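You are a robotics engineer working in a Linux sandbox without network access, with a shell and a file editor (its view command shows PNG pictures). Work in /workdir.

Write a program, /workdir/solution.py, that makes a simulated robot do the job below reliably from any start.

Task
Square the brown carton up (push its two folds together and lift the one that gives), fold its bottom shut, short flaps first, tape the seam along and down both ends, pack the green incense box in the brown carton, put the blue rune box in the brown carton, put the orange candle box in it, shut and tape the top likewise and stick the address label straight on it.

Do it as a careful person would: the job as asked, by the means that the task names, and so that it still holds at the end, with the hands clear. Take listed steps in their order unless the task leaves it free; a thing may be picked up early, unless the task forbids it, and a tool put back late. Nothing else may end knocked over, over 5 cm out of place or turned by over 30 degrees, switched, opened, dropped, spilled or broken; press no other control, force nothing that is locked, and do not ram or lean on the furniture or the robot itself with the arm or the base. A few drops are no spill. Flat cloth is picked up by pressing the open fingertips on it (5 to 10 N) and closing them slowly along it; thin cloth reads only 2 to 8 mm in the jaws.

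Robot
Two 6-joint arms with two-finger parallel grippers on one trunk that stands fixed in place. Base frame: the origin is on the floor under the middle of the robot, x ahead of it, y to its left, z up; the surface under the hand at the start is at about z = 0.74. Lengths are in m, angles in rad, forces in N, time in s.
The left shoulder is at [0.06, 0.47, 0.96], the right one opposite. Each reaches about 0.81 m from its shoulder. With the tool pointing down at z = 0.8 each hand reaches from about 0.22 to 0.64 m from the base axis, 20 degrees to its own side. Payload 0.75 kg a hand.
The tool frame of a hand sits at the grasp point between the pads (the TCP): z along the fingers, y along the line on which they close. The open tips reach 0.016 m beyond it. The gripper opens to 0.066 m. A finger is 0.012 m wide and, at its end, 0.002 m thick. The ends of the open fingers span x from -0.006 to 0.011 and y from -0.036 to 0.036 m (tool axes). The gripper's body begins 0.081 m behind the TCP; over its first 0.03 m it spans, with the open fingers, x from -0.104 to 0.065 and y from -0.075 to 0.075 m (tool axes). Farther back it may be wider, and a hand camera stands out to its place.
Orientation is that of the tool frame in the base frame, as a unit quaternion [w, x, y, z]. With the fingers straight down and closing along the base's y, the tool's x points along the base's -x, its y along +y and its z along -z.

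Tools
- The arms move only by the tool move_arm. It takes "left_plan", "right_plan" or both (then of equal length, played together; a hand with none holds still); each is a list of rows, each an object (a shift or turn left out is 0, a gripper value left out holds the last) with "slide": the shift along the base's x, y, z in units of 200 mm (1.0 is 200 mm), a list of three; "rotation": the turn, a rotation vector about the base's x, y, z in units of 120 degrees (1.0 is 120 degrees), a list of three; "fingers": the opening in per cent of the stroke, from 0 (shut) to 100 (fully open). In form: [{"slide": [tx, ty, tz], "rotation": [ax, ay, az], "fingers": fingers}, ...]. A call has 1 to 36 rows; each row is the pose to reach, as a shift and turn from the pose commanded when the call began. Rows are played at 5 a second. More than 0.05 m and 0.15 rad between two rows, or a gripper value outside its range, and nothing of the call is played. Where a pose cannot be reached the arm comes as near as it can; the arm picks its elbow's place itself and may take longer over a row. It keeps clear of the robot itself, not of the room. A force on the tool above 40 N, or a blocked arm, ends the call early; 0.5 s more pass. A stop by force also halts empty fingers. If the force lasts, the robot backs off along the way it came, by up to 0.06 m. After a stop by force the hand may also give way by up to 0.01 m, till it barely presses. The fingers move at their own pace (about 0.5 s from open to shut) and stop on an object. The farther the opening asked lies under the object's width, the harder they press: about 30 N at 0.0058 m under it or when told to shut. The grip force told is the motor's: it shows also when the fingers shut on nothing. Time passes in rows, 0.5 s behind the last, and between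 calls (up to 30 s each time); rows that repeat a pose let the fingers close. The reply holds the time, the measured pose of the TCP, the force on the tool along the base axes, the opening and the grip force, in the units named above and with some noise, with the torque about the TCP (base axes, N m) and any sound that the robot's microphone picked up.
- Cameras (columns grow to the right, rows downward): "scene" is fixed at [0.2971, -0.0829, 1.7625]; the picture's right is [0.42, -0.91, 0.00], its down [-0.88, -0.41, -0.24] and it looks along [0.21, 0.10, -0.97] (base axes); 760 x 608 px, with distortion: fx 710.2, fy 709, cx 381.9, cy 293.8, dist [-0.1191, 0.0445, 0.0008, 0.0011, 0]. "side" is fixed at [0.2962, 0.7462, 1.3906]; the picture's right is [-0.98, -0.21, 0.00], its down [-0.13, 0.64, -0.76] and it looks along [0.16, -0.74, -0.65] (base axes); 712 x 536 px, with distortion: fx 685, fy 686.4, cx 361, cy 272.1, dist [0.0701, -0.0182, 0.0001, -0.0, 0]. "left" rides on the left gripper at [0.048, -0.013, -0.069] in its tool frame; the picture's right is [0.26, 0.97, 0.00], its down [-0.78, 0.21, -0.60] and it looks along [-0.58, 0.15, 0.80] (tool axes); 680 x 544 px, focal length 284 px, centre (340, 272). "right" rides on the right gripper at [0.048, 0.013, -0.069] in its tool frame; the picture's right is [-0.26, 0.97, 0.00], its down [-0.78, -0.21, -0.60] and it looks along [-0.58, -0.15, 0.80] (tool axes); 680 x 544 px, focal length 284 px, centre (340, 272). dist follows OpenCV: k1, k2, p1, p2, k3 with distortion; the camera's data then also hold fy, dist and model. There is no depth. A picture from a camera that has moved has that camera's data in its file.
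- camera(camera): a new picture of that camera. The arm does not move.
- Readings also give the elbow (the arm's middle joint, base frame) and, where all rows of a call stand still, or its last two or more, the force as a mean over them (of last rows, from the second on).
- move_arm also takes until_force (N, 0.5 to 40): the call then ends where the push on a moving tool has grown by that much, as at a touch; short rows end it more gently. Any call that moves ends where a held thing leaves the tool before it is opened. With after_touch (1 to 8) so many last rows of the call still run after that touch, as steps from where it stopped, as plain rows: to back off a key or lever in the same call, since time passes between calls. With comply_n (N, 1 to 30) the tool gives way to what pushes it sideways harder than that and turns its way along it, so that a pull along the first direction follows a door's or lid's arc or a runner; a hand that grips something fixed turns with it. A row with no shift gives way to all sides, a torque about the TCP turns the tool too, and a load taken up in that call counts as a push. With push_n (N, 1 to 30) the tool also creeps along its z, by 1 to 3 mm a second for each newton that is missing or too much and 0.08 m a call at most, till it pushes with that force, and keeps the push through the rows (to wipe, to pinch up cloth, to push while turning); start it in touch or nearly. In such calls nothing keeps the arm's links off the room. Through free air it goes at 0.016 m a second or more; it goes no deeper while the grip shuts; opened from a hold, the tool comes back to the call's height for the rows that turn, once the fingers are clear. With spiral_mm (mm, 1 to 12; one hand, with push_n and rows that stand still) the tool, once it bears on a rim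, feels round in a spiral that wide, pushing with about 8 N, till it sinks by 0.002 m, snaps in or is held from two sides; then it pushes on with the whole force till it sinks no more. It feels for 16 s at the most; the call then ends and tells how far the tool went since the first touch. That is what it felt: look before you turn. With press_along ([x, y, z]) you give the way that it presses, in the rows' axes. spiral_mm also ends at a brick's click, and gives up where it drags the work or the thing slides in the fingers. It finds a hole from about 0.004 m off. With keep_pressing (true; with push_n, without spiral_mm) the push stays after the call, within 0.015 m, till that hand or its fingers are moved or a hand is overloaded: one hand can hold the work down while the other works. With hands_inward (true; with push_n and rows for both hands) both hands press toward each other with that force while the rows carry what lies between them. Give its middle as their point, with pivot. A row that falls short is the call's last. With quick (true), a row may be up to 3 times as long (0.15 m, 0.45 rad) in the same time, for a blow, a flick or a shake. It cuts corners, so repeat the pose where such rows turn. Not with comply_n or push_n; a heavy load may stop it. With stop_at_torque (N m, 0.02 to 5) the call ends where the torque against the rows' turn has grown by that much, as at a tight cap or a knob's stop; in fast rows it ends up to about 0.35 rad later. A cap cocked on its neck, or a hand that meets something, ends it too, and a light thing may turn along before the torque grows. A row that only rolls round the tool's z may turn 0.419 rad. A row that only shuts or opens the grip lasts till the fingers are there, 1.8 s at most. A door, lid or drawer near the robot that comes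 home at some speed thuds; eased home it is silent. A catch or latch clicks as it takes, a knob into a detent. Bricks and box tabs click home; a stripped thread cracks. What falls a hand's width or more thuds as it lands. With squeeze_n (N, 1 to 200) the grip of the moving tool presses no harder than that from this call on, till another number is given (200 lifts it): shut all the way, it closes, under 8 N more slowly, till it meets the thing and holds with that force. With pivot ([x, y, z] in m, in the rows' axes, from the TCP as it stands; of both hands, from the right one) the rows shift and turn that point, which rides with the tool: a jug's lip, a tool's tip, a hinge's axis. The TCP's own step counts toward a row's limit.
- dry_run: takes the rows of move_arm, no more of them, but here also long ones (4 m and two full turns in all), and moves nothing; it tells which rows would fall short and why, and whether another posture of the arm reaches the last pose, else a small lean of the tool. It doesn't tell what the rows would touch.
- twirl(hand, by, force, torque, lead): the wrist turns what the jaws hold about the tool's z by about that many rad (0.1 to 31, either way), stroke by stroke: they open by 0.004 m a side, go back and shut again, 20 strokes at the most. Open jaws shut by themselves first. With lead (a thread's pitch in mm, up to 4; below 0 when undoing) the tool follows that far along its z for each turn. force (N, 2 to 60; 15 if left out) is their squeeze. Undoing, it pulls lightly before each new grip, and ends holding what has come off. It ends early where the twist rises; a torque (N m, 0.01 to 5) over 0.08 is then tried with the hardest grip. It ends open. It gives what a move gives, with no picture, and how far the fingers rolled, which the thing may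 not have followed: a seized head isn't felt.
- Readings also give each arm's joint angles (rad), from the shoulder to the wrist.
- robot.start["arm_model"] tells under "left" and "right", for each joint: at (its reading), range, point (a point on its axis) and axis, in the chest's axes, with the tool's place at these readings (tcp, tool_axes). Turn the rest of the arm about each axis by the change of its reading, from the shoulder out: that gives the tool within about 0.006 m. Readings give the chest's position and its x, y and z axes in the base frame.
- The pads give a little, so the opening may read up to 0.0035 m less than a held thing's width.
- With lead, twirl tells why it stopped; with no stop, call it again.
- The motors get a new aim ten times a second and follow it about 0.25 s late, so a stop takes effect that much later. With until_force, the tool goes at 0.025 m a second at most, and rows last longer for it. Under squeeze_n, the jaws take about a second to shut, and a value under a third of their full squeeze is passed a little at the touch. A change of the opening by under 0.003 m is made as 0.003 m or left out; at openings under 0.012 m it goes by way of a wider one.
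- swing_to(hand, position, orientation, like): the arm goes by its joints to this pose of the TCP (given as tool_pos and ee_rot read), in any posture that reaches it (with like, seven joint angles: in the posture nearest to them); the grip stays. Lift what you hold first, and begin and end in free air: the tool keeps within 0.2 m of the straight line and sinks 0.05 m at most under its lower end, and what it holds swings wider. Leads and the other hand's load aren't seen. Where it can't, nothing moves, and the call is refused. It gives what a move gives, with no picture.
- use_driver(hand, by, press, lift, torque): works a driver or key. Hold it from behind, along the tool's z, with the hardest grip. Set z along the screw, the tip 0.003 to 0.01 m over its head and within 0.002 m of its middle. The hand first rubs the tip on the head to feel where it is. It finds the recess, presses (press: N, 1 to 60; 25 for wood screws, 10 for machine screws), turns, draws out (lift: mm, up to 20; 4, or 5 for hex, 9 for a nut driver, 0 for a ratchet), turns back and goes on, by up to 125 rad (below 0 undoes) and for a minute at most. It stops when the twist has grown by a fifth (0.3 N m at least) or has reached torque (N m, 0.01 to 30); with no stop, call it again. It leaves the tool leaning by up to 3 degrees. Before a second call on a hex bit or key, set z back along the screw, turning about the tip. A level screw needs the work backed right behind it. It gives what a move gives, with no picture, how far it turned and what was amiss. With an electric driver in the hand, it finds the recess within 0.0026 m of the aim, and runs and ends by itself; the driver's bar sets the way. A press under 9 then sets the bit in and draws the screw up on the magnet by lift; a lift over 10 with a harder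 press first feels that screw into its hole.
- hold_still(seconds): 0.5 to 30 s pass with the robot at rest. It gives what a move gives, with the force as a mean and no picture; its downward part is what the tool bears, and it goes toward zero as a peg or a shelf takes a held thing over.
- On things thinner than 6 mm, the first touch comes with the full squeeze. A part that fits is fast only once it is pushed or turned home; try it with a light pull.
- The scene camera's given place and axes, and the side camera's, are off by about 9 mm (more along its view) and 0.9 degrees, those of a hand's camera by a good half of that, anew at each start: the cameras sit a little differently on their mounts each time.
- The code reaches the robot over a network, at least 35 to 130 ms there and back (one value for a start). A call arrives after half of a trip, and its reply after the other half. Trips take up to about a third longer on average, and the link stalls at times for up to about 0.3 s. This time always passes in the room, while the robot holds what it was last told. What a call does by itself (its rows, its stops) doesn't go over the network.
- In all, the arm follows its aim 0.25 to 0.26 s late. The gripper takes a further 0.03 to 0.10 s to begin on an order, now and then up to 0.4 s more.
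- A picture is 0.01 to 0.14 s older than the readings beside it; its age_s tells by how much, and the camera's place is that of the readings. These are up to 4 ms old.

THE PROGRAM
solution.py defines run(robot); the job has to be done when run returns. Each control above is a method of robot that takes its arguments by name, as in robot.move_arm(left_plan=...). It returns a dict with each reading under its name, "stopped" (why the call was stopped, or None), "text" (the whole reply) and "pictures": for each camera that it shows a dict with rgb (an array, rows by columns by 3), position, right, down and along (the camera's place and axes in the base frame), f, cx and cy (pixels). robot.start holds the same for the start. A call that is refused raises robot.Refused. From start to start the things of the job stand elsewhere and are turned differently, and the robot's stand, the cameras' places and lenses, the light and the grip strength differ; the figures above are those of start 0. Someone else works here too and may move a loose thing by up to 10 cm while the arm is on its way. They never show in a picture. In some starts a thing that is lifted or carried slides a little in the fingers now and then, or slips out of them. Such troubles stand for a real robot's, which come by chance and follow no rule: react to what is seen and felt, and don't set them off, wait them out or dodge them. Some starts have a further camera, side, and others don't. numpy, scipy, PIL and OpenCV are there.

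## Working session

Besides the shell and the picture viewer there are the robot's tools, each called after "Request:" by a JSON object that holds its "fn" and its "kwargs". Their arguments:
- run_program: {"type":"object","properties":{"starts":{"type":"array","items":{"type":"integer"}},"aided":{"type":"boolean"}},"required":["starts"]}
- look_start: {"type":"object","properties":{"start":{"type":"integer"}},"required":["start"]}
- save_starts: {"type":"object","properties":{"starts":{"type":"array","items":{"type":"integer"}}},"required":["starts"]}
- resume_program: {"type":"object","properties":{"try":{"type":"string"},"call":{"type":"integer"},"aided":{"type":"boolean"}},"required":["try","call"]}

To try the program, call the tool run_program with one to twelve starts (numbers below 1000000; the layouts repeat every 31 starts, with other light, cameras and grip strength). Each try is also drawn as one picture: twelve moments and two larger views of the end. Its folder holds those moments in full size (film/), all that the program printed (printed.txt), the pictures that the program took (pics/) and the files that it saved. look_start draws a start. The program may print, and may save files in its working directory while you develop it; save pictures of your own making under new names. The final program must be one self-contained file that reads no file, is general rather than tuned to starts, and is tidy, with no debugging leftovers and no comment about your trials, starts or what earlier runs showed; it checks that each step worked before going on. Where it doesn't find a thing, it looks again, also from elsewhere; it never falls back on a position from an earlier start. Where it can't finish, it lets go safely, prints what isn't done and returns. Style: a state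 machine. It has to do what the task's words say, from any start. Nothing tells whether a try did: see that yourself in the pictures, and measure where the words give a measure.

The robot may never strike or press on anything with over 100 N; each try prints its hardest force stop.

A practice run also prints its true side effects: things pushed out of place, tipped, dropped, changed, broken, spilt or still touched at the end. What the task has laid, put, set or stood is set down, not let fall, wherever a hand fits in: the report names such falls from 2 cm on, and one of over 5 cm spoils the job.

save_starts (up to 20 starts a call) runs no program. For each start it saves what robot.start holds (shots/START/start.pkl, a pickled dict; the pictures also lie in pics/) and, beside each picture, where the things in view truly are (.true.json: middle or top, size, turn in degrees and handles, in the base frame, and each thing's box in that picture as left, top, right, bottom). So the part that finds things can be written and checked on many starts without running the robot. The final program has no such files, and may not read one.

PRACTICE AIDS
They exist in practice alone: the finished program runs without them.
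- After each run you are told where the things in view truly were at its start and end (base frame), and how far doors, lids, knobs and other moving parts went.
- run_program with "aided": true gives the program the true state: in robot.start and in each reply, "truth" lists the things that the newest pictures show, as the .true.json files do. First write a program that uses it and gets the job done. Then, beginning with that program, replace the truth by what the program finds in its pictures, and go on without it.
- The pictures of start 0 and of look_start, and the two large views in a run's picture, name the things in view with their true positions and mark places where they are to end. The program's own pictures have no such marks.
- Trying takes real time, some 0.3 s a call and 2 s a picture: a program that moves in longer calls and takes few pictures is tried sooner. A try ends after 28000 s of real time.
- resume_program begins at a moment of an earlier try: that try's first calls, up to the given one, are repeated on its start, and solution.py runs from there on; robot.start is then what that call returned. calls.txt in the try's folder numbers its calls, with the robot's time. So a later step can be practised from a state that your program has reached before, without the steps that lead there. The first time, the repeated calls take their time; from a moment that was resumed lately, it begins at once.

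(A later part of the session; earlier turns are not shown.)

```bash
cd /workdir && ls && wc -l p/*.py && cat mk.sh && cat v/tt.py v/x.py && cat p/z_dbg.py
```

```text
__pycache__
an1.py
an10.py
an11.py
an12.py
an2.py
an3.py
an4.py
an5.py
an6.py
an7.py
an8.py
an9.py
ck.py
core.py
crop.py
e1.py
ed.py
ex
last.sh
lib.py
mk.sh
mosaic.py
off.py
old
p
par.sh
pics
rd.py
res.sh
runs
sent.py
shots
show.sh
sl.sh
solution.py
src
start0
t1.py
t10.py
t11.py
t12.py
t13.py
t14.py
t15.py
t16.py
t17.py
t18.py
t19.py
t2.py
t20.py
t21.py
t22.py
t23.py
t24.py
t25.py
t26.py
t27.py
t28.py
t3.py
t4.py
t5.py
t6.py
t7.py
t8.py
t8b.py
t9.py
v
   240 p/a_math.py
   247 p/b_things.py
   293 p/c_sight.py
   244 p/d_motion.py
   123 p/e_plan.py
   308 p/f_cell.py
   432 p/g_carton.py
   341 p/h_tape.py
   237 p/i_pack.py
   208 p/j_job.py
   116 p/z_dbg.py
  2789 total
#!/bin/bash
cat p/[a-y]_*.py p/z_dbg.py "$@" > solution.py; python3 -m py_compile solution.py
import sys as _sys
_fo = Body.follow
def _dfo(j, paths, *a, **k):
    h = len(j.heard); _fo(j, paths, *a, **k); f = _sys._getframe(1)
    if f.f_code.co_name != 'go' or j.right.thing is not j.gun: return
    a = j.right; U = j.carton.top.inv(); g = TRUTH.get('red tape gun'); tc = true_carton(0); M = U @ a.pose @ a.grasp; F = f.f_back if f.f_back.f_code.co_name == 'tape' else f.f_back.f_back
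    c, hd = U @ vec(*g['centre']), U @ vec(*g['handles'][0]); d, m = c - hd, M.R @ vec(0.094, 0.018, 0); th = wrap(math.atan2(d[0], d[2]) - math.atan2(m[0], m[2]))
    r = c + Ry(th) @ M.R @ vec(0.141, -0.05, 0); r[1] += (d - m)[1] * 1.5; car = U @ tc[0].p + Z * 0.0505 if tc else np.zeros(3)
    log('   ', f.f_back.f_lineno % 100, f"c{mm(car[:2])} w{a.width * 1e3:.1f} est{mm(F.f_locals['roller']())} true{mm(r - car)} {deg(th):.0f}", j.heard[h:].replace('rip', 'r').replace(', ', ''))
Body.follow = _dfo
_wrap(TapeWork, 'taping_ways', lambda j, r, g: TW.__setitem__(0, [w.option for w in r.values()]))
TW = [0]
_wrap(TapeWork, 'tape', lambda j, r: log(TW))
OPT['stop']=lambda j,s: j.visits[State.RECOVER]>4 or j.visits[s]>{State.TURN:8,State.PICK:5,State.STOW:5,State.TAPE:6}.get(s,4)


# ---- debugging aids (development builds only)
import base64, io, pickle, time, traceback, zlib
np.set_printoptions(precision=4, suppress=True, linewidth=170)
_LOG = open('log.txt', 'w')
def log(*a): print(*a, file=_LOG); _LOG.flush()
REC, TRUTH, LIVE, CALL0, RESUME, OPT = [], {}, set(), [0], None, {'stop': None, 'side': False, 'hook': None}
def ncall(): return CALL0[0] + len(REC)
def _see(r):
    if 'truth' in r:
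        LIVE.clear()
        for t in r['truth']: TRUTH[t['name']] = t; LIVE.add(t['name']); SEEN[t['name']] = ncall()
SEEN = {}
_call = Body.call
def _dcall(self, name, **kw):
    try: r = _call(self, name, **kw)
    except Trouble as e: REC.append((name, None, {})); log('  #%d' % ncall(), e); raise
    REC.append((name, kw.get('camera'), {k: v for k, v in r.items() if k not in ('pictures', 'text')}))
    _see(r)
    if r.get('stopped'): log('  #%d STOP' % ncall(), r['stopped'][:150])
    for k in r:
        if ('reach' in k or 'hear' in k) and r[k] and str(r[k]).replace('rip', '').replace('snap', '').strip(', '): log('  #%d' % ncall(), k, r[k])
    return r
Body.call = _dcall
def tground(t, turn=0): return flat_pose(t['centre'][0], t['centre'][1], rad(t['yaw'] + turn))
def mm(v): return '(' + ','.join('%.0f' % (x * 1e3) for x in v) + ')'
def true_carton(since=0):
    T = {n: t for n, t in TRUTH.items() if n.startswith('brown carton') and 'inside' not in n}; W = ['left', 'right', 'front', 'back']
    live = [n for n in T if SEEN[n] >= ncall() - since or n in LIVE]
    if len(live) < 3: return None
    walls = sorted([n for n in T if n.endswith('wall')], key=lambda n: -SEEN[n])
    th = 90 if not walls else 180 - T[walls[0]]['now'] if 'back' in walls[0] else T[walls[0]]['now']
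    c, pts, fl = Carton(), {}, {}
    for end, s in (('bottom', 1), ('top', -1)):
        fl[end] = [T.get(f'brown carton {w} {end} flap', {'now': 0})['now'] for w in W]; c.form.value[:] = [th] + fl[end]; S = c.shape()
        for i, w in enumerate(W):
            pts['brown carton' if w == 'front' else f'brown carton {w} wall'] = S[i].pose.p; pts[f'brown carton {w} {end} flap'] = S[4 + i].pose.p * (1, 1, s)
    a, d = np.array([pts[n] for n in live]), np.array([T[n]['centre'] for n in live])
    R = Rotation.align_vectors(d - d.mean(0), a - a.mean(0))[0].as_matrix()
    return Pose(d.mean(0) - R @ a.mean(0), R) @ Pose(-X * WIDTH / 2 * math.cos(rad(th))), th, fl
def report(j, since=3):
    c = j.carton; s = f"M {mm(c.middle.p)} h{deg(c.ground.yaw):.0f} " + ' '.join('%.0f' % v for v in c.form.value); t = true_carton(since)
    if t:
        P, th, fl = t; tilt = deg(math.acos(min(1, np.abs(P.R[2]).max()))); f = fl['top' if c.bottom_shut else 'bottom']; o = fl['bottom' if c.bottom_shut else 'top']
        if c.bottom_shut: f = [f[0], f[1], f[3], f[2]]
        s += f" | T d{mm(c.middle.p - P.p)} dh{deg(wrap(c.ground.yaw - P.yaw)):.1f} tilt{tilt:.0f} {th:.0f} " + ' '.join('%.0f' % v for v in f) + ' / ' + ' '.join('%.0f' % v for v in o)
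    return s
def st(a): return f"{a.hand[0]} tip{mm(a.pose @ TIP)} err{mm(a.pose @ TIP - a.aim @ TIP)} w{a.width * 1e3:.1f}"
def _wrap(cls, name, after):
    f = getattr(cls, name)
    def g(self, *a, **k):
        r = f(self, *a, **k); after(self, r, *a, **k); return r
    setattr(cls, name, g)
SHARES = []
_wrap(Cell, 'track', lambda j, r, th, *a, **k: SHARES.append(r))
_wrap(Cell, 'confirm', lambda j, r, th, *a: NOTES.append('cf%.2f' % SHARES[-1]))
_wrap(Cell, 'watch', lambda j, r, **k: NOTES.append('w%.2f' % SHARES[-1]))
_wrap(Body, 'feel', lambda j, r, *a: NOTES.append('feel' + mm(r.values())))
_agree = agreement
def agreement(*a, **k):
    r = _agree(*a, **k); AG[:] = [r]; return r
AG = [0]
def gun_error(j):
    t, c = TRUTH.get('red tape gun'), true_carton(3)
    if j.right.thing is not j.gun or 'red tape gun' not in LIVE or not c: return ''
    M = j.carton.middle.inv() @ j.right.pose @ j.right.grasp; P = c[0].inv()
    if j.carton.bottom_shut: P = Pose(R=Rx(math.pi)) @ P
    dc, dh = M @ vec(-0.141, 0.05, 0) - P @ vec(*t['centre']), M @ vec(-0.235, 0.032, 0) - P @ vec(*t['handles'][0]); return mm(dc + (dc - dh) * 1.5)
_wrap(TapeWork, 'regrasp', lambda j, r, a, *k: NOTES.append('rg%.2f/%.0f' % (AG[0], deg(lg(a.grasp.R @ Rx(math.pi))[1])) + gun_error(j)))
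_wrap(TapeWork, 'tape_shows', lambda j, r, *a: NOTES.append(''.join('?' if x != x else '#' if x > TAPE_SHOWS else '.' for x in r) + '%.2f' % np.nanmin(np.r_[r, 9])))
_wrap(TapeWork, 'tape', lambda j, r: NOTES.append('OK' if r else 'FLAWED'))
NOTES = []
def rel(j, name, pose):
    t, c = TRUTH.get(name), true_carton(3)
    if not t or not c or name not in LIVE: return name[:5] + '?'
    P = c[0] @ Pose(R=Rx(math.pi)); return f"{name[:5]}{mm(P.inv() @ vec(*t['centre']))}{wrap(t['yaw'] - deg(P.yaw), 90):.0f}"
_wrap(PackWork, 'stow', lambda j, r, a: NOTES.append('tr%.2f ' % SHARES[-1] + ' '.join(rel(j, b.name, None) for b in list(j.carton.contents)[-1:])))
_wrap(PackWork, 'label_is_on', lambda j, r: NOTES.append(f"{r} tr{SHARES[-1]:.2f} " + rel(j, 'address label', None) + ' M%.1f' % deg(wrap(j.label.pose.yaw - j.carton.ground.yaw, math.pi))))
_wrap(PackWork, 'stick', lambda j, r: NOTES.append(f"tr{SHARES[-1]:.2f} {j.label_hold}"))
_wrap(TapeWork, 'take', lambda j, r, a, *k: NOTES.append('w%.1f' % (a.width * 1e3)))
_wrap(TapeWork, 'put_gun_back', lambda j, r: NOTES.append('tr%.2f' % SHARES[-1]))
class _P(pickle.Pickler):
    def persistent_id(s, o):
        if o is s.robot: return 'robot'
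        if isinstance(o, type) and globals().get(o.__name__) is o and o.__module__ == Pose.__module__: return o.__name__
class _U(pickle.Unpickler):
    def persistent_load(s, n): return s.robot if n == 'robot' else globals()[n]
def checkpoint(j, name):
    with open('ck_%04d_%s.pkl' % (ncall(), name), 'wb') as f: p = _P(f, 4); p.robot = j.robot; p.dump((ncall(), {k: v for k, v in j.__dict__.items() if not callable(v)}, TRUTH, SEEN))
_do = Job.do
class Halt(BaseException): pass
def _ddo(self, state):
    if OPT['stop'] and OPT['stop'](self, state): checkpoint(self, state.name); raise Halt
    checkpoint(self, state.name); n = ncall(); NOTES.clear()
    try: _do(self, state)
    except Trouble as e:
        tb = traceback.extract_tb(e.__traceback__); log(f'{n} {state.name} TROUBLE #{ncall()} {e}', [f.name for f in tb[1:] if f.name not in ('g', 'do', '<lambda>')][-3:], *NOTES, 'last%.2f' % (SHARES or [0])[-1], report(self)); raise
    log(f'{n} {state.name}', *NOTES, report(self))
Job.do = _ddo
def side(j):
    try: j.call('camera', camera='side')
    except Trouble: j.call('camera', camera='scene')
def restore(robot):
    u = _U(io.BytesIO(zlib.decompress(base64.b64decode(RESUME)))); u.robot = robot; n, d, T, S = u.load(); CALL0[0] = n; TRUTH.update(T); SEEN.update(S)
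    class Blank:
        start = None
    j = Job.__new__(Job); keep = Body.__init__; Body.__init__ = lambda s, r: None; Job.__init__(j, robot); Body.__init__ = keep; j.__dict__.update(d)
    for old, new in zip([j.gun, j.feeder, j.leaflet] + j.boxes, [make_gun(), make_feeder(), make_leaflet()] + []): old.parts = new.parts
    return j
def run(robot):
    _see(robot.start); j = restore(robot) if RESUME else Job(robot)
    try: (OPT['hook'] or Job.run)(j)
    except Halt: pass
    except Exception: log(traceback.format_exc())
    finally: checkpoint(j, 'END'); pickle.dump(({k: v for k, v in robot.start.items() if k not in ('pictures', 'text')}, REC), open('rec.pkl', 'wb')); log('calls', ncall(), 'cpu %.0f' % time.process_time())
```

```bash
cd /workdir && cp -r p old/p_085 && ./mk.sh v/tt.py v/x.py && cat p/j_job.py
```

```text
# ------------------------------------------------------------------ the job

class State(Enum):
    SURVEY = "find the things"
    LINE_UP = "line the flat carton up"
    SQUARE = "square the carton"
    STAND = "stand the carton up"
    TURN = "turn the carton"
    SHORT_FLAPS = "fold the short flaps"
    LONG_FLAPS = "fold the long flaps"
    CREASE = "press the long flaps in"
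    TAKE_GUN = "take the tape gun"
    TAPE = "tape the seam"
    PUT_GUN = "put the tape gun back"
    INSPECT_TAPE = "inspect the tape"
    TIP_OVER = "tip the carton over"
    SPREAD = "spread the top flaps"
    PICK = "pick a box up"
    STOW = "put a box into the carton"
    PEEL = "take the label"
    STICK = "stick the label on"
    INSPECT_LABEL = "inspect the label"
    RECOVER = "let go and look again"
    DONE = "done"


class Job(PackWork):
    """The state machine. Each state acts and looks at the outcome; what is seen decides on the next state."""

    PATIENCE = 10       # visits to any one state

    def __init__(self, robot):
        super().__init__(robot)
        self.surveyed = self.tape_laid = self.labelled = False
        self.goal = None                # the place that the carton is to be taken to
        self.guises = []                # the carton before and after the step that went wrong
        self.dropped = []               # boxes that have slipped from the fingers
        self.strips = []                # whether each of those on the seam in work has sounded right
        self.tries = 0                  # that are left with the present grip on the tape gun
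        self.visits = Counter()

    # -------------------------------------------------------------- transitions

    @property
    def holder(self):
        return next((arm for arm in self.arms if arm.thing), None)

    @property
    def unpacked(self):
        return [box for box in self.boxes if box not in self.carton.contents]

    def unspread(self):
        """Two opposite flaps that are still in the way of packing, if any."""
        pairs = (("far", "near"), ("left", "right"))
        return next((names for names in pairs if max(map(self.carton.flap, names)) > -25), None)

    def off_station(self):
        """The station if the carton stands too far from it; else None."""
        shift, turn = self.footing.gap(self.station())
        return None if shift < 0.03 and turn < rad(9) else self.station()

    def by_way_of(self, place, state):
        """That state, unless the carton has to be taken to a place first."""
        self.goal = place
        return state if place is None else State.LINE_UP if self.carton.lying else State.TURN

    def due(self):
        """The state that comes next, by what is known of the things."""
        carton, held = self.carton, self.holder and self.holder.thing
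        if not self.surveyed:
            return State.SURVEY
        folded = min(carton.flap("near"), carton.flap("far"))
        if self.tape_laid:
            return State.INSPECT_TAPE
        if held is self.gun:
            return State.TAPE if self.tries and not carton.taped and folded >= CREASED else State.PUT_GUN
        if held:
            return State.STICK if held is self.label else State.STOW
        if self.gun_home:
            return State.TAKE_GUN
        if carton.lying and carton.skew < 65:
            return self.by_way_of(self.berth() if carton.skew < 20 else None, State.SQUARE)
        if carton.lying or carton.skew < 84 and carton.flap("left") < BENT:
            return State.STAND
        if carton.bottom_shut and self.unpacked:
            return self.by_way_of(self.off_station(), State.SPREAD if self.unspread() else State.PICK)
        if not carton.taped:
            if min(carton.flap("left"), carton.flap("right")) < 58:
                return self.by_way_of(self.off_station(), State.SHORT_FLAPS)
            if folded < CREASED:
                return self.by_way_of(self.off_station(), State.LONG_FLAPS if folded < BENT else State.CREASE)
            return self.by_way_of(self.taping_place(), State.TAKE_GUN)
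        if not carton.bottom_shut:
            return self.by_way_of(self.tipping_place(), State.TIP_OVER)
        if self.label_laid:
            return State.INSPECT_LABEL
        return State.DONE if self.labelled else self.by_way_of(self.labelling_place(), State.PEEL)

    # -------------------------------------------------------------- actions

    def do(self, state):
        actions = {
            State.SURVEY: self.begin,
            State.LINE_UP: lambda: self.line_up(self.goal),
            State.SQUARE: self.square,
            State.STAND: self.stand,
            State.TURN: lambda: self.turn(self.goal),
            State.SHORT_FLAPS: self.fold_short_flaps,
            State.LONG_FLAPS: self.fold_long_flaps,
            State.CREASE: self.crease_long_flaps,
            State.TAKE_GUN: self.arm_with_gun,
            State.TAPE: self.seal,
            State.PUT_GUN: self.put_gun_back,
            State.INSPECT_TAPE: self.inspect_tape,
            State.TIP_OVER: self.tip_over,
            State.SPREAD: lambda: self.spread(self.unspread()),
            State.PICK: lambda: self.pick(self.unpacked[0]),
            State.STOW: lambda: self.stow(self.holder),
            State.PEEL: self.peel,
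            State.STICK: self.stick,
            State.INSPECT_LABEL: self.inspect_label,
            State.RECOVER: self.recover,
        }
        actions[state]()

    def begin(self):
        for arm in self.arms:
            self.swing(arm, arm.q - vec(0, 0.03, 0, 0, 0, 0))
        self.rest()
        self.survey()
        self.surveyed = True

    def arm_with_gun(self):
        self.tries = 3
        self.take_gun()

    def seal(self):
        """Lay a strip. With the seam out of reach, the gun is to go back for a fresh start."""
        self.tries -= 1
        try:
            self.strips.append(self.tape())
        except NoWay:
            self.tries = 0
            raise
        self.tape_laid = True

    def inspect_tape(self):
        """One sound strip will do. Flawed ones mend each other, so less is asked the more there are."""
        covered, down_the_end = self.look_at_tape()
        count, self.tape_laid = len(self.strips), False
        if covered and (down_the_end or count > 4) and (self.strips[-1] or count > 2):
            self.carton.taped, self.strips = True, []

    def inspect_label(self):
        self.labelled, self.label_laid = self.label_is_on(), False

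    def recover(self):
        """Let go of what is not being carried, draw back, and look what has become of things."""
        for arm in self.arms:
            if arm.thing and arm.thing is not self.label and arm.width < 0.005:
                self.dropped += [arm.thing] * (arm.thing in self.boxes)
                arm.carry(None)
            if not arm.thing and (arm.width > 0.001 or self.label_laid):
                self.grip([arm], min(STROKE, arm.width + 0.02))
            self.withdraw(arm)
        if self.surveyed:
            self.reread(self.guises)
        while self.dropped:
            self.retrieve(self.dropped[0])
            self.dropped.pop(0)

    def wind_up(self):
        """Put back what is still held, take the hands clear and say what is not done."""
        carton = self.carton
        for action in (self.put_gun_back if self.right.thing is self.gun else
                       lambda: self.holder and self.put_down(self.holder), self.rest):
            try:
                action()
            except Trouble as trouble:
                print(f"Trouble as I wound up: {trouble}")
        done = {"square the carton": carton.skew > 65, "shut and tape its bottom": carton.bottom_shut or carton.taped,
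                **{f"pack the {box.name}": box in carton.contents for box in self.boxes},
                "shut and tape its top": carton.bottom_shut and carton.taped, "stick the label on": self.labelled,
                "put the tape gun back": not self.gun_home}
        undone = [step for step, is_done in done.items() if not is_done]
        print("Not done: " + "; ".join(undone) if undone else "The job is done.")

    def run(self):
        state = self.due()
        while state is not State.DONE and self.visits[state] < self.PATIENCE:
            self.visits[state] += 1
            before = self.carton.guise
            try:
                self.do(state)
                before = self.carton.guise
                state = self.due()
            except (Trouble, ValueError) as trouble:
                print(f"Trouble as I tried to {state.value}: {trouble}")
                if state is not State.RECOVER:
                    self.guises = [self.carton.guise, before]
                state = State.RECOVER
        self.wind_up()


def run(robot):
    Job(robot).run()
```

Request:
{"fn": "run_program", "kwargs": {"starts": [93,67,42,71,74,81], "aided": true}}

```text
start 93: the program ran to its end; ended at 1458 s after 795 calls; force stops 0; side effects: order gun is still touched; picture: runs/085_start93/film.png
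truly, at the start (base frame, m): brown carton middle [0.465, 0.085, 0.742], turned -90.0 degrees; green incense box middle [0.509, 0.244, 0.762], turned 0.0 degrees; brown carton inside top [0.42, 0.085, 0.818], turned -90.0 degrees; blue rune box middle [0.422, -0.314, 0.765], turned -114.0 degrees; orange candle box middle [0.521, -0.332, 0.774], turned -103.0 degrees; address label middle [0.516, 0.379, 0.824], turned -3.0 degrees; brown carton left bottom flap middle [0.38, 0.12, 0.748], turned to 0.0 degrees (shut 90.0, open 0.0); brown carton left wall middle [0.465, 0.12, 0.748], turned to 2.0 degrees (shut 90.0, open 0.0); brown carton front bottom flap middle [0.376, 0.085, 0.742], turned to 0.0 degrees (shut 90.0, open 0.0); brown carton left top flap middle [0.55, 0.12, 0.748], turned to 0.0 degrees (shut 90.0, open 0.0); brown carton back bottom flap middle [0.376, -0.065, 0.751], turned to 0.0 degrees (shut 90.0, open 0.0); brown carton front top flap middle [0.554, 0.085, 0.742], turned to 0.0 degrees (shut 90.0, open 0.0); order board middle [0.514, 0.344, 0.744], turned -3.0 degrees; brown carton back wall middle [0.465, -0.065, 0.751], turned to 178.0 degrees (shut 90.0, open 0.0); label feeder middle [0.517, 0.405, 0.786], turned -3.0 degrees; brown carton back top flap middle [0.554, -0.065, 0.751], turned to 0.0 degrees (shut 90.0, open 0.0)
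truly, at the end (base frame, m): brown carton middle [0.514, -0.01, 0.792], turned -41.0 degrees; green incense box middle [0.434, -0.103, 0.76], turned -39.0 degrees; brown carton inside top [0.464, -0.069, 0.748], turned -41.0 degrees; blue rune box middle [0.512, -0.081, 0.763], turned -41.0 degrees; orange candle box middle [0.446, -0.022, 0.772], turned 48.0 degrees; address label middle [0.516, 0.379, 0.824], turned -3.0 degrees; brown carton front top flap middle [0.489, -0.039, 0.843], turned to 90.3 degrees (shut 90.0, open 0.0); red tape gun middle [0.618, -0.2, 1.003], turned 108.0 degrees; brown carton right top flap middle [0.519, -0.117, 0.839], turned to 90.0 degrees (shut 90.0, open 0.0); brown carton back top flap middle [0.438, -0.098, 0.843], turned to 90.1 degrees (shut 90.0, open 0.0); brown carton left top flap middle [0.408, -0.021, 0.839], turned to 90.0 degrees (shut 90.0, open 0.0); brown carton right wall middle [0.548, -0.142, 0.792], turned to 89.9 degrees (shut 90.0, open 0.0); brown carton front bottom flap middle [0.489, -0.039, 0.742], turned to 90.0 degrees (shut 90.0, open 0.0); brown carton back wall middle [0.413, -0.127, 0.792], turned to 90.1 degrees (shut 90.0, open 0.0); brown carton left wall middle [0.379, 0.004, 0.792], turned to 89.9 degrees (shut 90.0, open 0.0); brown carton back bottom flap middle [0.438, -0.098, 0.742], turned to 90.0 degrees (shut 90.0, open 0.0)
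truly, parts that move: brown carton left bottom flap turns from 90 (shut) to 0 (open) degrees: 0 at the start, -21 to 95 on the way, 89.7 at the end; brown carton left wall turns from 90 (shut) to 0 (open) degrees: 2 at the start, 2 to 109.6 on the way, 89.9 at the end; brown carton front bottom flap turns from 90 (shut) to 0 (open) degrees: 0 at the start, -1.5 to 90.3 on the way, 90 at the end; brown carton left top flap turns from 90 (shut) to 0 (open) degrees: 0 at the start, -42.4 to 90 on the way, 90 at the end; brown carton back bottom flap turns from 90 (shut) to 0 (open) degrees: 0 at the start, -1.4 to 90.3 on the way, 90 at the end; brown carton front top flap turns from 90 (shut) to 0 (open) degrees: 0 at the start, -37.1 to 90.3 on the way, 90.3 at the end; brown carton back wall turns from 90 (shut) to 0 (open) degrees: 178 at the start, 70.5 to 178 on the way, 90.1 at the end; brown carton back top flap turns from 90 (shut) to 0 (open) degrees: 0 at the start, -40.2 to 90.3 on the way, 90.1 at the end

start 67: the program ran to its end; ended at 1080 s after 601 calls; force stops 0; side effects: none; picture: runs/085_start67/film.png
truly, at the start (base frame, m): brown carton middle [0.481, 0.077, 0.742], turned -90.0 degrees; green incense box middle [0.415, 0.385, 0.762], turned -87.0 degrees; brown carton inside top [0.437, 0.077, 0.818], turned -90.0 degrees; blue rune box middle [0.721, -0.392, 0.765], turned 105.0 degrees; orange candle box middle [0.633, -0.441, 0.774], turned 116.0 degrees; address label middle [0.55, 0.385, 0.824], turned -90.0 degrees; brown carton left bottom flap middle [0.396, 0.113, 0.748], turned to 0.0 degrees (shut 90.0, open 0.0); brown carton back bottom flap middle [0.392, -0.072, 0.751], turned to 0.0 degrees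 (shut 90.0, open 0.0); brown carton front bottom flap middle [0.392, 0.077, 0.742], turned to 0.0 degrees (shut 90.0, open 0.0); brown carton left wall middle [0.481, 0.112, 0.748], turned to 2.0 degrees (shut 90.0, open 0.0); brown carton back wall middle [0.481, -0.073, 0.751], turned to 178.0 degrees (shut 90.0, open 0.0); brown carton left top flap middle [0.566, 0.112, 0.748], turned to 0.0 degrees (shut 90.0, open 0.0); brown carton front top flap middle [0.57, 0.077, 0.742], turned to 0.0 degrees (shut 90.0, open 0.0); order board middle [0.515, 0.385, 0.744], turned -90.0 degrees; label feeder middle [0.576, 0.385, 0.786], turned -90.0 degrees; brown carton back top flap middle [0.57, -0.073, 0.751], turned to 0.0 degrees (shut 90.0, open 0.0)
truly, at the end (base frame, m): brown carton middle [0.503, -0.008, 0.792], turned -93.0 degrees; green incense box middle [0.378, -0.013, 0.76], turned -91.0 degrees; brown carton inside top [0.427, -0.004, 0.748], turned -93.0 degrees; blue rune box middle [0.721, -0.391, 0.765], turned 103.0 degrees; orange candle box middle [0.633, -0.441, 0.774], turned 116.0 degrees; address label middle [0.55, 0.385, 0.824], turned -90.0 degrees; brown carton left top flap middle [0.433, 0.132, 0.868], turned to -40.6 degrees (shut 90.0, open 0.0); brown carton right top flap middle [0.42, -0.141, 0.868], turned to -41.0 degrees (shut 90.0, open 0.0); brown carton back top flap middle [0.326, 0.0, 0.873], turned to -38.7 degrees (shut 90.0, open 0.0); brown carton left wall middle [0.432, 0.107, 0.792], turned to 89.9 degrees (shut 90.0, open 0.0); brown carton right wall middle [0.421, -0.116, 0.792], turned to 89.9 degrees (shut 90.0, open 0.0); brown carton back wall middle [0.35, -0.001, 0.792], turned to 90.1 degrees (shut 90.0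, open 0.0); brown carton front top flap middle [0.525, -0.009, 0.874], turned to -35.5 degrees (shut 90.0, open 0.0); brown carton left bottom flap middle [0.43, 0.069, 0.745], turned to 89.8 degrees (shut 90.0, open 0.0); red tape gun middle [0.561, -0.308, 0.778], turned -149.0 degrees; brown carton right bottom flap middle [0.423, -0.078, 0.745], turned to 89.8 degrees (shut 90.0, open 0.0)
truly, parts that move: brown carton left bottom flap turns from 90 (shut) to 0 (open) degrees: 0 at the start, -20.1 to 91.4 on the way, 89.8 at the end; brown carton back bottom flap turns from 90 (shut) to 0 (open) degrees: 0 at the start, -1.4 to 90.3 on the way, 90 at the end; brown carton front bottom flap turns from 90 (shut) to 0 (open) degrees: 0 at the start, -1.5 to 90.3 on the way, 90.1 at the end; brown carton left wall turns from 90 (shut) to 0 (open) degrees: 2 at the start, 2 to 109.2 on the way, 89.9 at the end; brown carton back wall turns from 90 (shut) to 0 (open) degrees: 178 at the start, 70.9 to 178 on the way, 90.1 at the end; brown carton left top flap turns from 90 (shut) to 0 (open) degrees: 0 at the start, -40.6 to 3.3 on the way, -40.6 at the end; brown carton front top flap turns from 90 (shut) to 0 (open) degrees: 0 at the start, -35.6 to 2.5 on the way, -35.5 at the end; brown carton back top flap turns from 90 (shut) to 0 (open) degrees: 0 at the start, -38.8 to 1.3 on the way, -38.7 at the end
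Trouble as I tried to pick a box up: stopped in row 5 (right hand): the held thing left the tool; the commanded pose is now the measured one
Trouble as I tried to pick a box up: the right hand has missed the blue rune box
Trouble as I tried to pick a box up: the right hand has missed the blue rune box
Trouble as I tried to pick a box up: the right hand has missed the blue rune box

start 42: the program ran to its end; ended at 1372 s after 775 calls; force stops 0; side effects: order gun is still touched; picture: runs/085_start42/film.png
truly, at the start (base frame, m): brown carton middle [0.492, 0.033, 0.742], turned -91.0 degrees; green incense box middle [0.415, 0.285, 0.762], turned -87.0 degrees; brown carton inside top [0.447, 0.034, 0.818], turned -91.0 degrees; blue rune box middle [0.485, -0.582, 0.765], turned 2.0 degrees; orange candle box middle [0.458, -0.484, 0.774], turned 13.0 degrees; address label middle [0.55, 0.285, 0.824], turned -90.0 degrees; brown carton left bottom flap middle [0.407, 0.07, 0.748], turned to 0.0 degrees (shut 90.0, open 0.0); brown carton front bottom flap middle [0.403, 0.035, 0.742], turned to 0.0 degrees (shut 90.0, open 0.0); brown carton left wall middle [0.492, 0.069, 0.748], turned to 2.0 degrees (shut 90.0, open 0.0); order board middle [0.515, 0.285, 0.744], turned -90.0 degrees; brown carton left top flap middle [0.577, 0.068, 0.748], turned to 0.0 degrees (shut 90.0, open 0.0); label feeder middle [0.576, 0.285, 0.786], turned -90.0 degrees; brown carton back bottom flap middle [0.401, -0.115, 0.751], turned to 0.0 degrees (shut 90.0, open 0.0); brown carton front top flap middle [0.58, 0.032, 0.742], turned to 0.0 degrees (shut 90.0, open 0.0); brown carton back wall middle [0.49, -0.116, 0.751], turned to 178.0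 degrees (shut 90.0, open 0.0); brown carton back top flap middle [0.579, -0.118, 0.751], turned to 0.0 degrees (shut 90.0, open 0.0)
truly, at the end (base frame, m): brown carton middle [0.521, -0.014, 0.792], turned -57.0 degrees; green incense box middle [0.427, -0.09, 0.76], turned -55.0 degrees; brown carton inside top [0.457, -0.056, 0.748], turned -57.0 degrees; blue rune box middle [0.5, -0.081, 0.763], turned 123.0 degrees; orange candle box middle [0.454, -0.007, 0.772], turned 122.0 degrees; address label middle [0.55, 0.285, 0.824], turned -90.0 degrees; red tape gun middle [0.572, -0.316, 0.978], turned 141.0 degrees; brown carton left top flap middle [0.417, 0.006, 0.841], turned to 87.0 degrees (shut 90.0, open 0.0); brown carton left wall middle [0.396, 0.037, 0.792], turned to 89.3 degrees (shut 90.0, open 0.0); brown carton front top flap middle [0.499, -0.028, 0.871], turned to 44.0 degrees (shut 90.0, open 0.0); brown carton right top flap middle [0.497, -0.118, 0.841], turned to 87.1 degrees (shut 90.0, open 0.0); brown carton back top flap middle [0.416, -0.084, 0.87], turned to 44.6 degrees (shut 90.0, open 0.0); brown carton right wall middle [0.518, -0.15, 0.792], turned to 89.3 degrees (shut 90.0, open 0.0); brown carton left bottom flap middle [0.417, 0.005, 0.745], turned to 89.7 degrees (shut 90.0, open 0.0); tape gun board middle [0.54, -0.454, 0.744], turned 7.0 degrees; label feeder middle [0.576, 0.285, 0.786], turned -90.0 degrees
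truly, parts that move: brown carton left bottom flap turns from 90 (shut) to 0 (open) degrees: 0 at the start, -21.8 to 98.2 on the way, 89.7 at the end; brown carton front bottom flap turns from 90 (shut) to 0 (open) degrees: 0 at the start, -1.5 to 90.3 on the way, 90 at the end; brown carton left wall turns from 90 (shut) to 0 (open) degrees: 2 at the start, 2 to 107.9 on the way, 89.3 at the end; brown carton left top flap turns from 90 (shut) to 0 (open) degrees: 0 at the start, -41.5 to 88.3 on the way, 87 at the end; brown carton back bottom flap turns from 90 (shut) to 0 (open) degrees: 0 at the start, -1.4 to 90.3 on the way, 90 at the end; brown carton front top flap turns from 90 (shut) to 0 (open) degrees: 0 at the start, -34.6 to 63.2 on the way, 44 at the end; brown carton back wall turns from 90 (shut) to 0 (open) degrees: 178 at the start, 72.1 to 178 on the way, 90.7 at the end; brown carton back top flap turns from 90 (shut) to 0 (open) degrees: 0 at the start, -39.2 to 66 on the way, 44.6 at the end
Trouble as I tried to pick a box up: the orange candle box is not where it was
Trouble as I tried to tape the seam: the tape gun is not to be made out in the hand
Trouble as I tried to tape the seam: the tape gun is not to be made out in the hand
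Trouble as I tried to tape the seam: the tape gun is not to be made out in the hand

start 71: the program ran to its end; ended at 212 s after 115 calls; force stops 0; side effects: none; picture: runs/085_start71/film.png
truly, at the start (base frame, m): brown carton middle [0.44, 0.048, 0.742], turned -79.0 degrees; green incense box middle [0.534, 0.221, 0.762], turned 1.0 degrees; brown carton inside top [0.396, 0.04, 0.818], turned -79.0 degrees; blue rune box middle [0.595, -0.504, 0.765], turned 80.0 degrees; orange candle box middle [0.494, -0.509, 0.774], turned 91.0 degrees; address label middle [0.539, 0.356, 0.824], turned -2.0 degrees; brown carton left wall middle [0.433, 0.083, 0.748], turned to 2.0 degrees (shut 90.0, open 0.0); brown carton left bottom flap middle [0.35, 0.066, 0.748], turned to 0.0 degrees (shut 90.0, open 0.0); brown carton front bottom flap middle [0.353, 0.031, 0.742], turned to 0.0 degrees (shut 90.0, open 0.0); brown carton left top flap middle [0.517, 0.099, 0.748], turned to 0.0 degrees (shut 90.0, open 0.0); brown carton front top flap middle [0.527, 0.066, 0.742], turned to 0.0 degrees (shut 90.0, open 0.0); order board middle [0.538, 0.321, 0.744], turned -2.0 degrees; brown carton back wall middle [0.469, -0.099, 0.751], turned to 178.0 degrees (shut 90.0, open 0.0); label feeder middle [0.54, 0.382, 0.786], turned -2.0 degrees; brown carton back bottom flap middle [0.382, -0.116, 0.751], turned to 0.0 degrees (shut 90.0, open 0.0); brown carton right bottom flap middle [0.393, -0.15, 0.744], turned to -0.0 degrees (shut 90.0, open 0.0)
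truly, at the end (base frame, m): brown carton middle [0.452, -0.022, 0.742], turned -78.0 degrees; green incense box middle [0.534, 0.221, 0.762], turned 1.0 degrees; brown carton inside top [0.408, -0.031, 0.818], turned -78.0 degrees; blue rune box middle [0.595, -0.504, 0.765], turned 80.0 degrees; orange candle box middle [0.494, -0.509, 0.774], turned 91.0 degrees; address label middle [0.539, 0.356, 0.824], turned -2.0 degrees; brown carton back bottom flap middle [0.371, -0.071, 0.892], turned to 0.0 degrees (shut 90.0, open 0.0); brown carton right bottom flap middle [0.394, -0.164, 0.816], turned to -0.0 degrees (shut 90.0, open 0.0); brown carton left wall middle [0.432, 0.072, 0.817], turned to 77.5 degrees (shut 90.0, open 0.0); brown carton left bottom flap middle [0.349, 0.055, 0.817], turned to 0.0 degrees (shut 90.0, open 0.0); brown carton back wall middle [0.458, -0.053, 0.892], turned to 102.5 degrees (shut 90.0, open 0.0); brown carton right wall middle [0.478, -0.147, 0.817], turned to 77.5 degrees (shut 90.0, open 0.0); brown carton left top flap middle [0.516, 0.089, 0.817], turned to 0.0 degrees (shut 90.0, open 0.0); red tape gun middle [0.489, -0.362, 0.778], turned -175.0 degrees; brown carton back top flap middle [0.545, -0.035, 0.892], turned to 0.0 degrees (shut 90.0, open 0.0); brown carton right top flap middle [0.561, -0.13, 0.816], turned to -0.0 degrees (shut 90.0, open 0.0)
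truly, parts that move: brown carton left wall turns from 90 (shut) to 0 (open) degrees: 2 at the start, 2 to 109.7 on the way, 77.5 at the end; brown carton left bottom flap turns from 90 (shut) to 0 (open) degrees: 0 at the start, 0 to 0 on the way, 0 at the end; brown carton front bottom flap turns from 90 (shut) to 0 (open) degrees: 0 at the start, 0 to 0 on the way, 0 at the end; brown carton left top flap turns from 90 (shut) to 0 (open) degrees: 0 at the start, 0 to 0 on the way, 0 at the end; brown carton front top flap turns from 90 (shut) to 0 (open) degrees: 0 at the start, 0 to 0 on the way, 0 at the end; brown carton back wall turns from 90 (shut) to 0 (open) degrees: 178 at the start, 70.3 to 178 on the way, 102.5 at the end; brown carton back bottom flap turns from 90 (shut) to 0 (open) degrees: 0 at the start, 0 to 0 on the way, 0 at the end; brown carton right bottom flap turns from 90 (shut) to 0 (open) degrees: -0 at the start, -0 to -0 on the way, -0 at the end
Trouble as I tried to stand the carton up: the right arm has no way to do this
Trouble as I tried to stand the carton up: the right arm has no way to do this
Trouble as I tried to stand the carton up: the right arm has no way to do this
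Trouble as I tried to stand the carton up: the right arm has no way to do this

start 74: the program ran to its end; ended at 459 s after 223 calls; force stops 1, the hardest at 40 N; side effects: none; picture: runs/085_start74/film.png
truly, at the start (base frame, m): green incense box middle [0.43, 0.415, 0.762], turned -179.0 degrees; brown carton inside top [0.377, 0.035, 0.818], turned -88.0 degrees; blue rune box middle [0.604, -0.456, 0.765], turned 91.0 degrees; orange candle box middle [0.507, -0.482, 0.774], turned 102.0 degrees; address label middle [0.425, 0.28, 0.824], turned 178.0 degrees; brown carton left bottom flap middle [0.336, 0.069, 0.748], turned to 0.0 degrees (shut 90.0, open 0.0); brown carton left wall middle [0.42, 0.071, 0.748], turned to 2.0 degrees (shut 90.0, open 0.0); label feeder middle [0.424, 0.254, 0.786], turned 178.0 degrees; brown carton front bottom flap middle [0.333, 0.034, 0.742], turned to 0.0 degrees (shut 90.0, open 0.0); brown carton left top flap middle [0.505, 0.074, 0.748], turned to 0.0 degrees (shut 90.0, open 0.0); brown carton front top flap middle [0.51, 0.039, 0.742], turned to 0.0 degrees (shut 90.0, open 0.0); brown carton back bottom flap middle [0.337, -0.116, 0.751], turned to 0.0 degrees (shut 90.0, open 0.0); order board middle [0.426, 0.315, 0.744], turned 178.0 degrees; brown carton right bottom flap middle [0.341, -0.151, 0.744], turned to -0.0 degrees (shut 90.0, open 0.0); brown carton back wall middle [0.425, -0.114, 0.751], turned to 178.0 degrees (shut 90.0, open 0.0); brown carton right wall middle [0.426, -0.149, 0.744], turned to 2.0 degrees (shut 90.0, open 0.0)
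truly, at the end (base frame, m): brown carton middle [0.357, 0.007, 0.866], turned -88.0 degrees; green incense box middle [0.43, 0.415, 0.762], turned -179.0 degrees; brown carton inside top [0.434, 0.009, 0.911], turned -88.0 degrees; blue rune box middle [0.604, -0.456, 0.765], turned 91.0 degrees; orange candle box middle [0.507, -0.482, 0.774], turned 102.0 degrees; address label middle [0.425, 0.279, 0.824], turned 178.0 degrees; brown carton right bottom flap middle [0.438, -0.075, 0.936], turned to 53.9 degrees (shut 90.0, open 0.0); brown carton left bottom flap middle [0.43, 0.082, 0.928], turned to 66.8 degrees (shut 90.0, open 0.0); brown carton front bottom flap middle [0.357, 0.007, 0.955], turned to 0.2 degrees (shut 90.0, open 0.0); brown carton left wall middle [0.431, 0.117, 0.866], turned to 87.3 degrees (shut 90.0, open 0.0); brown carton right wall middle [0.437, -0.106, 0.866], turned to 87.3 degrees (shut 90.0, open 0.0); brown carton back bottom flap middle [0.512, 0.004, 0.955], turned to -1.5 degrees (shut 90.0, open 0.0); label feeder middle [0.424, 0.253, 0.786], turned 178.0 degrees; brown carton left top flap middle [0.431, 0.117, 0.782], turned to 0.0 degrees (shut 90.0, open 0.0); brown carton right top flap middle [0.437, -0.106, 0.782], turned to -0.0 degrees (shut 90.0, open 0.0); brown carton back wall middle [0.511, 0.004, 0.866], turned to 92.7 degrees (shut 90.0, open 0.0)
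truly, parts that move: brown carton left bottom flap turns from 90 (shut) to 0 (open) degrees: 0 at the start, -21.6 to 85.4 on the way, 66.8 at the end; brown carton left wall turns from 90 (shut) to 0 (open) degrees: 2 at the start, 2 to 107.3 on the way, 87.3 at the end; brown carton front bottom flap turns from 90 (shut) to 0 (open) degrees: 0 at the start, -1.5 to 1 on the way, 0.2 at the end; brown carton left top flap turns from 90 (shut) to 0 (open) degrees: 0 at the start, 0 to 0 on the way, 0 at the end; brown carton front top flap turns from 90 (shut) to 0 (open) degrees: 0 at the start, 0 to 1.4 on the way, 0.3 at the end; brown carton back bottom flap turns from 90 (shut) to 0 (open) degrees: 0 at the start, -1.5 to 0 on the way, -1.5 at the end; brown carton right bottom flap turns from 90 (shut) to 0 (open) degrees: -0 at the start, -23.3 to 80.4 on the way, 53.9 at the end; brown carton back wall turns from 90 (shut) to 0 (open) degrees: 178 at the start, 72.7 to 178 on the way, 92.7 at the end
Trouble as I tried to square the carton: stopped in row 5 (left hand): the force on the tool passed its limit at 40 N (the readings are from after the stop); the commanded pose is now the measured one

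start 81: the program ran to its end; ended at 1417 s after 765 calls; force stops 0; side effects: order gun is still touched; order gun does not stay where it was left; picture: runs/085_start81/film.png
truly, at the start (base frame, m): green incense box middle [0.657, 0.283, 0.762], turned 75.0 degrees; brown carton inside top [0.459, 0.05, 0.818], turned -91.0 degrees; blue rune box middle [0.435, -0.33, 0.765], turned -93.0 degrees; orange candle box middle [0.534, -0.312, 0.774], turned -82.0 degrees; address label middle [0.529, 0.326, 0.824], turned 72.0 degrees; brown carton back bottom flap middle [0.413, -0.099, 0.751], turned to 0.0 degrees (shut 90.0, open 0.0); brown carton right bottom flap middle [0.417, -0.135, 0.744], turned to -0.0 degrees (shut 90.0, open 0.0); brown carton back wall middle [0.502, -0.1, 0.751], turned to 178.0 degrees (shut 90.0, open 0.0); brown carton right wall middle [0.502, -0.136, 0.744], turned to 2.0 degrees (shut 90.0, open 0.0); brown carton front bottom flap middle [0.415, 0.05, 0.742], turned to 0.0 degrees (shut 90.0, open 0.0); brown carton left bottom flap middle [0.419, 0.086, 0.748], turned to 0.0 degrees (shut 90.0, open 0.0); brown carton right top flap middle [0.587, -0.136, 0.744], turned to -0.0 degrees (shut 90.0, open 0.0); brown carton back top flap middle [0.591, -0.101, 0.751], turned to 0.0 degrees (shut 90.0, open 0.0); brown carton left wall middle [0.504, 0.085, 0.748], turned to 2.0 degrees (shut 90.0, open 0.0); label feeder middle [0.504, 0.334, 0.786], turned 72.0 degrees; brown carton front top flap middle [0.592, 0.049, 0.742], turned to 0.0 degrees (shut 90.0, open 0.0)
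truly, at the end (base frame, m): brown carton middle [0.52, -0.025, 0.792], turned -55.0 degrees; green incense box middle [0.417, -0.099, 0.76], turned 125.0 degrees; brown carton inside top [0.457, -0.069, 0.748], turned -55.0 degrees; blue rune box middle [0.501, -0.094, 0.763], turned -56.0 degrees; orange candle box middle [0.449, -0.019, 0.772], turned 32.0 degrees; address label middle [0.529, 0.326, 0.824], turned 72.0 degrees; brown carton front top flap middle [0.489, -0.047, 0.843], turned to 90.3 degrees (shut 90.0, open 0.0); red tape gun middle [0.57, -0.236, 1.01], turned 135.0 degrees; brown carton left top flap middle [0.415, -0.008, 0.839], turned to 90.0 degrees (shut 90.0, open 0.0); brown carton back top flap middle [0.425, -0.091, 0.843], turned to 90.2 degrees (shut 90.0, open 0.0); brown carton right top flap middle [0.499, -0.13, 0.839], turned to 90.0 degrees (shut 90.0, open 0.0); brown carton left wall middle [0.393, 0.023, 0.792], turned to 89.8 degrees (shut 90.0, open 0.0); brown carton front bottom flap middle [0.489, -0.047, 0.742], turned to 90.0 degrees (shut 90.0, open 0.0); brown carton left bottom flap middle [0.415, -0.008, 0.745], turned to 89.7 degrees (shut 90.0, open 0.0); brown carton back wall middle [0.394, -0.113, 0.792], turned to 90.2 degrees (shut 90.0, open 0.0); brown carton right wall middle [0.52, -0.161, 0.792], turned to 89.8 degrees (shut 90.0, open 0.0)
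truly, parts that move: brown carton back bottom flap turns from 90 (shut) to 0 (open) degrees: 0 at the start, -1.4 to 90.3 on the way, 90 at the end; brown carton right bottom flap turns from 90 (shut) to 0 (open) degrees: -0 at the start, -22 to 101.4 on the way, 89.7 at the end; brown carton back wall turns from 90 (shut) to 0 (open) degrees: 178 at the start, 70.5 to 178 on the way, 90.2 at the end; brown carton right wall turns from 90 (shut) to 0 (open) degrees: 2 at the start, 2 to 109.5 on the way, 89.8 at the end; brown carton front bottom flap turns from 90 (shut) to 0 (open) degrees: 0 at the start, -1.5 to 90.3 on the way, 90 at the end; brown carton left bottom flap turns from 90 (shut) to 0 (open) degrees: 0 at the start, -21.8 to 95.5 on the way, 89.7 at the end; brown carton right top flap turns from 90 (shut) to 0 (open) degrees: -0 at the start, -41.3 to 95.3 on the way, 90 at the end; brown carton back top flap turns from 90 (shut) to 0 (open) degrees: 0 at the start, -41.6 to 90.3 on the way, 90.2 at the end
```

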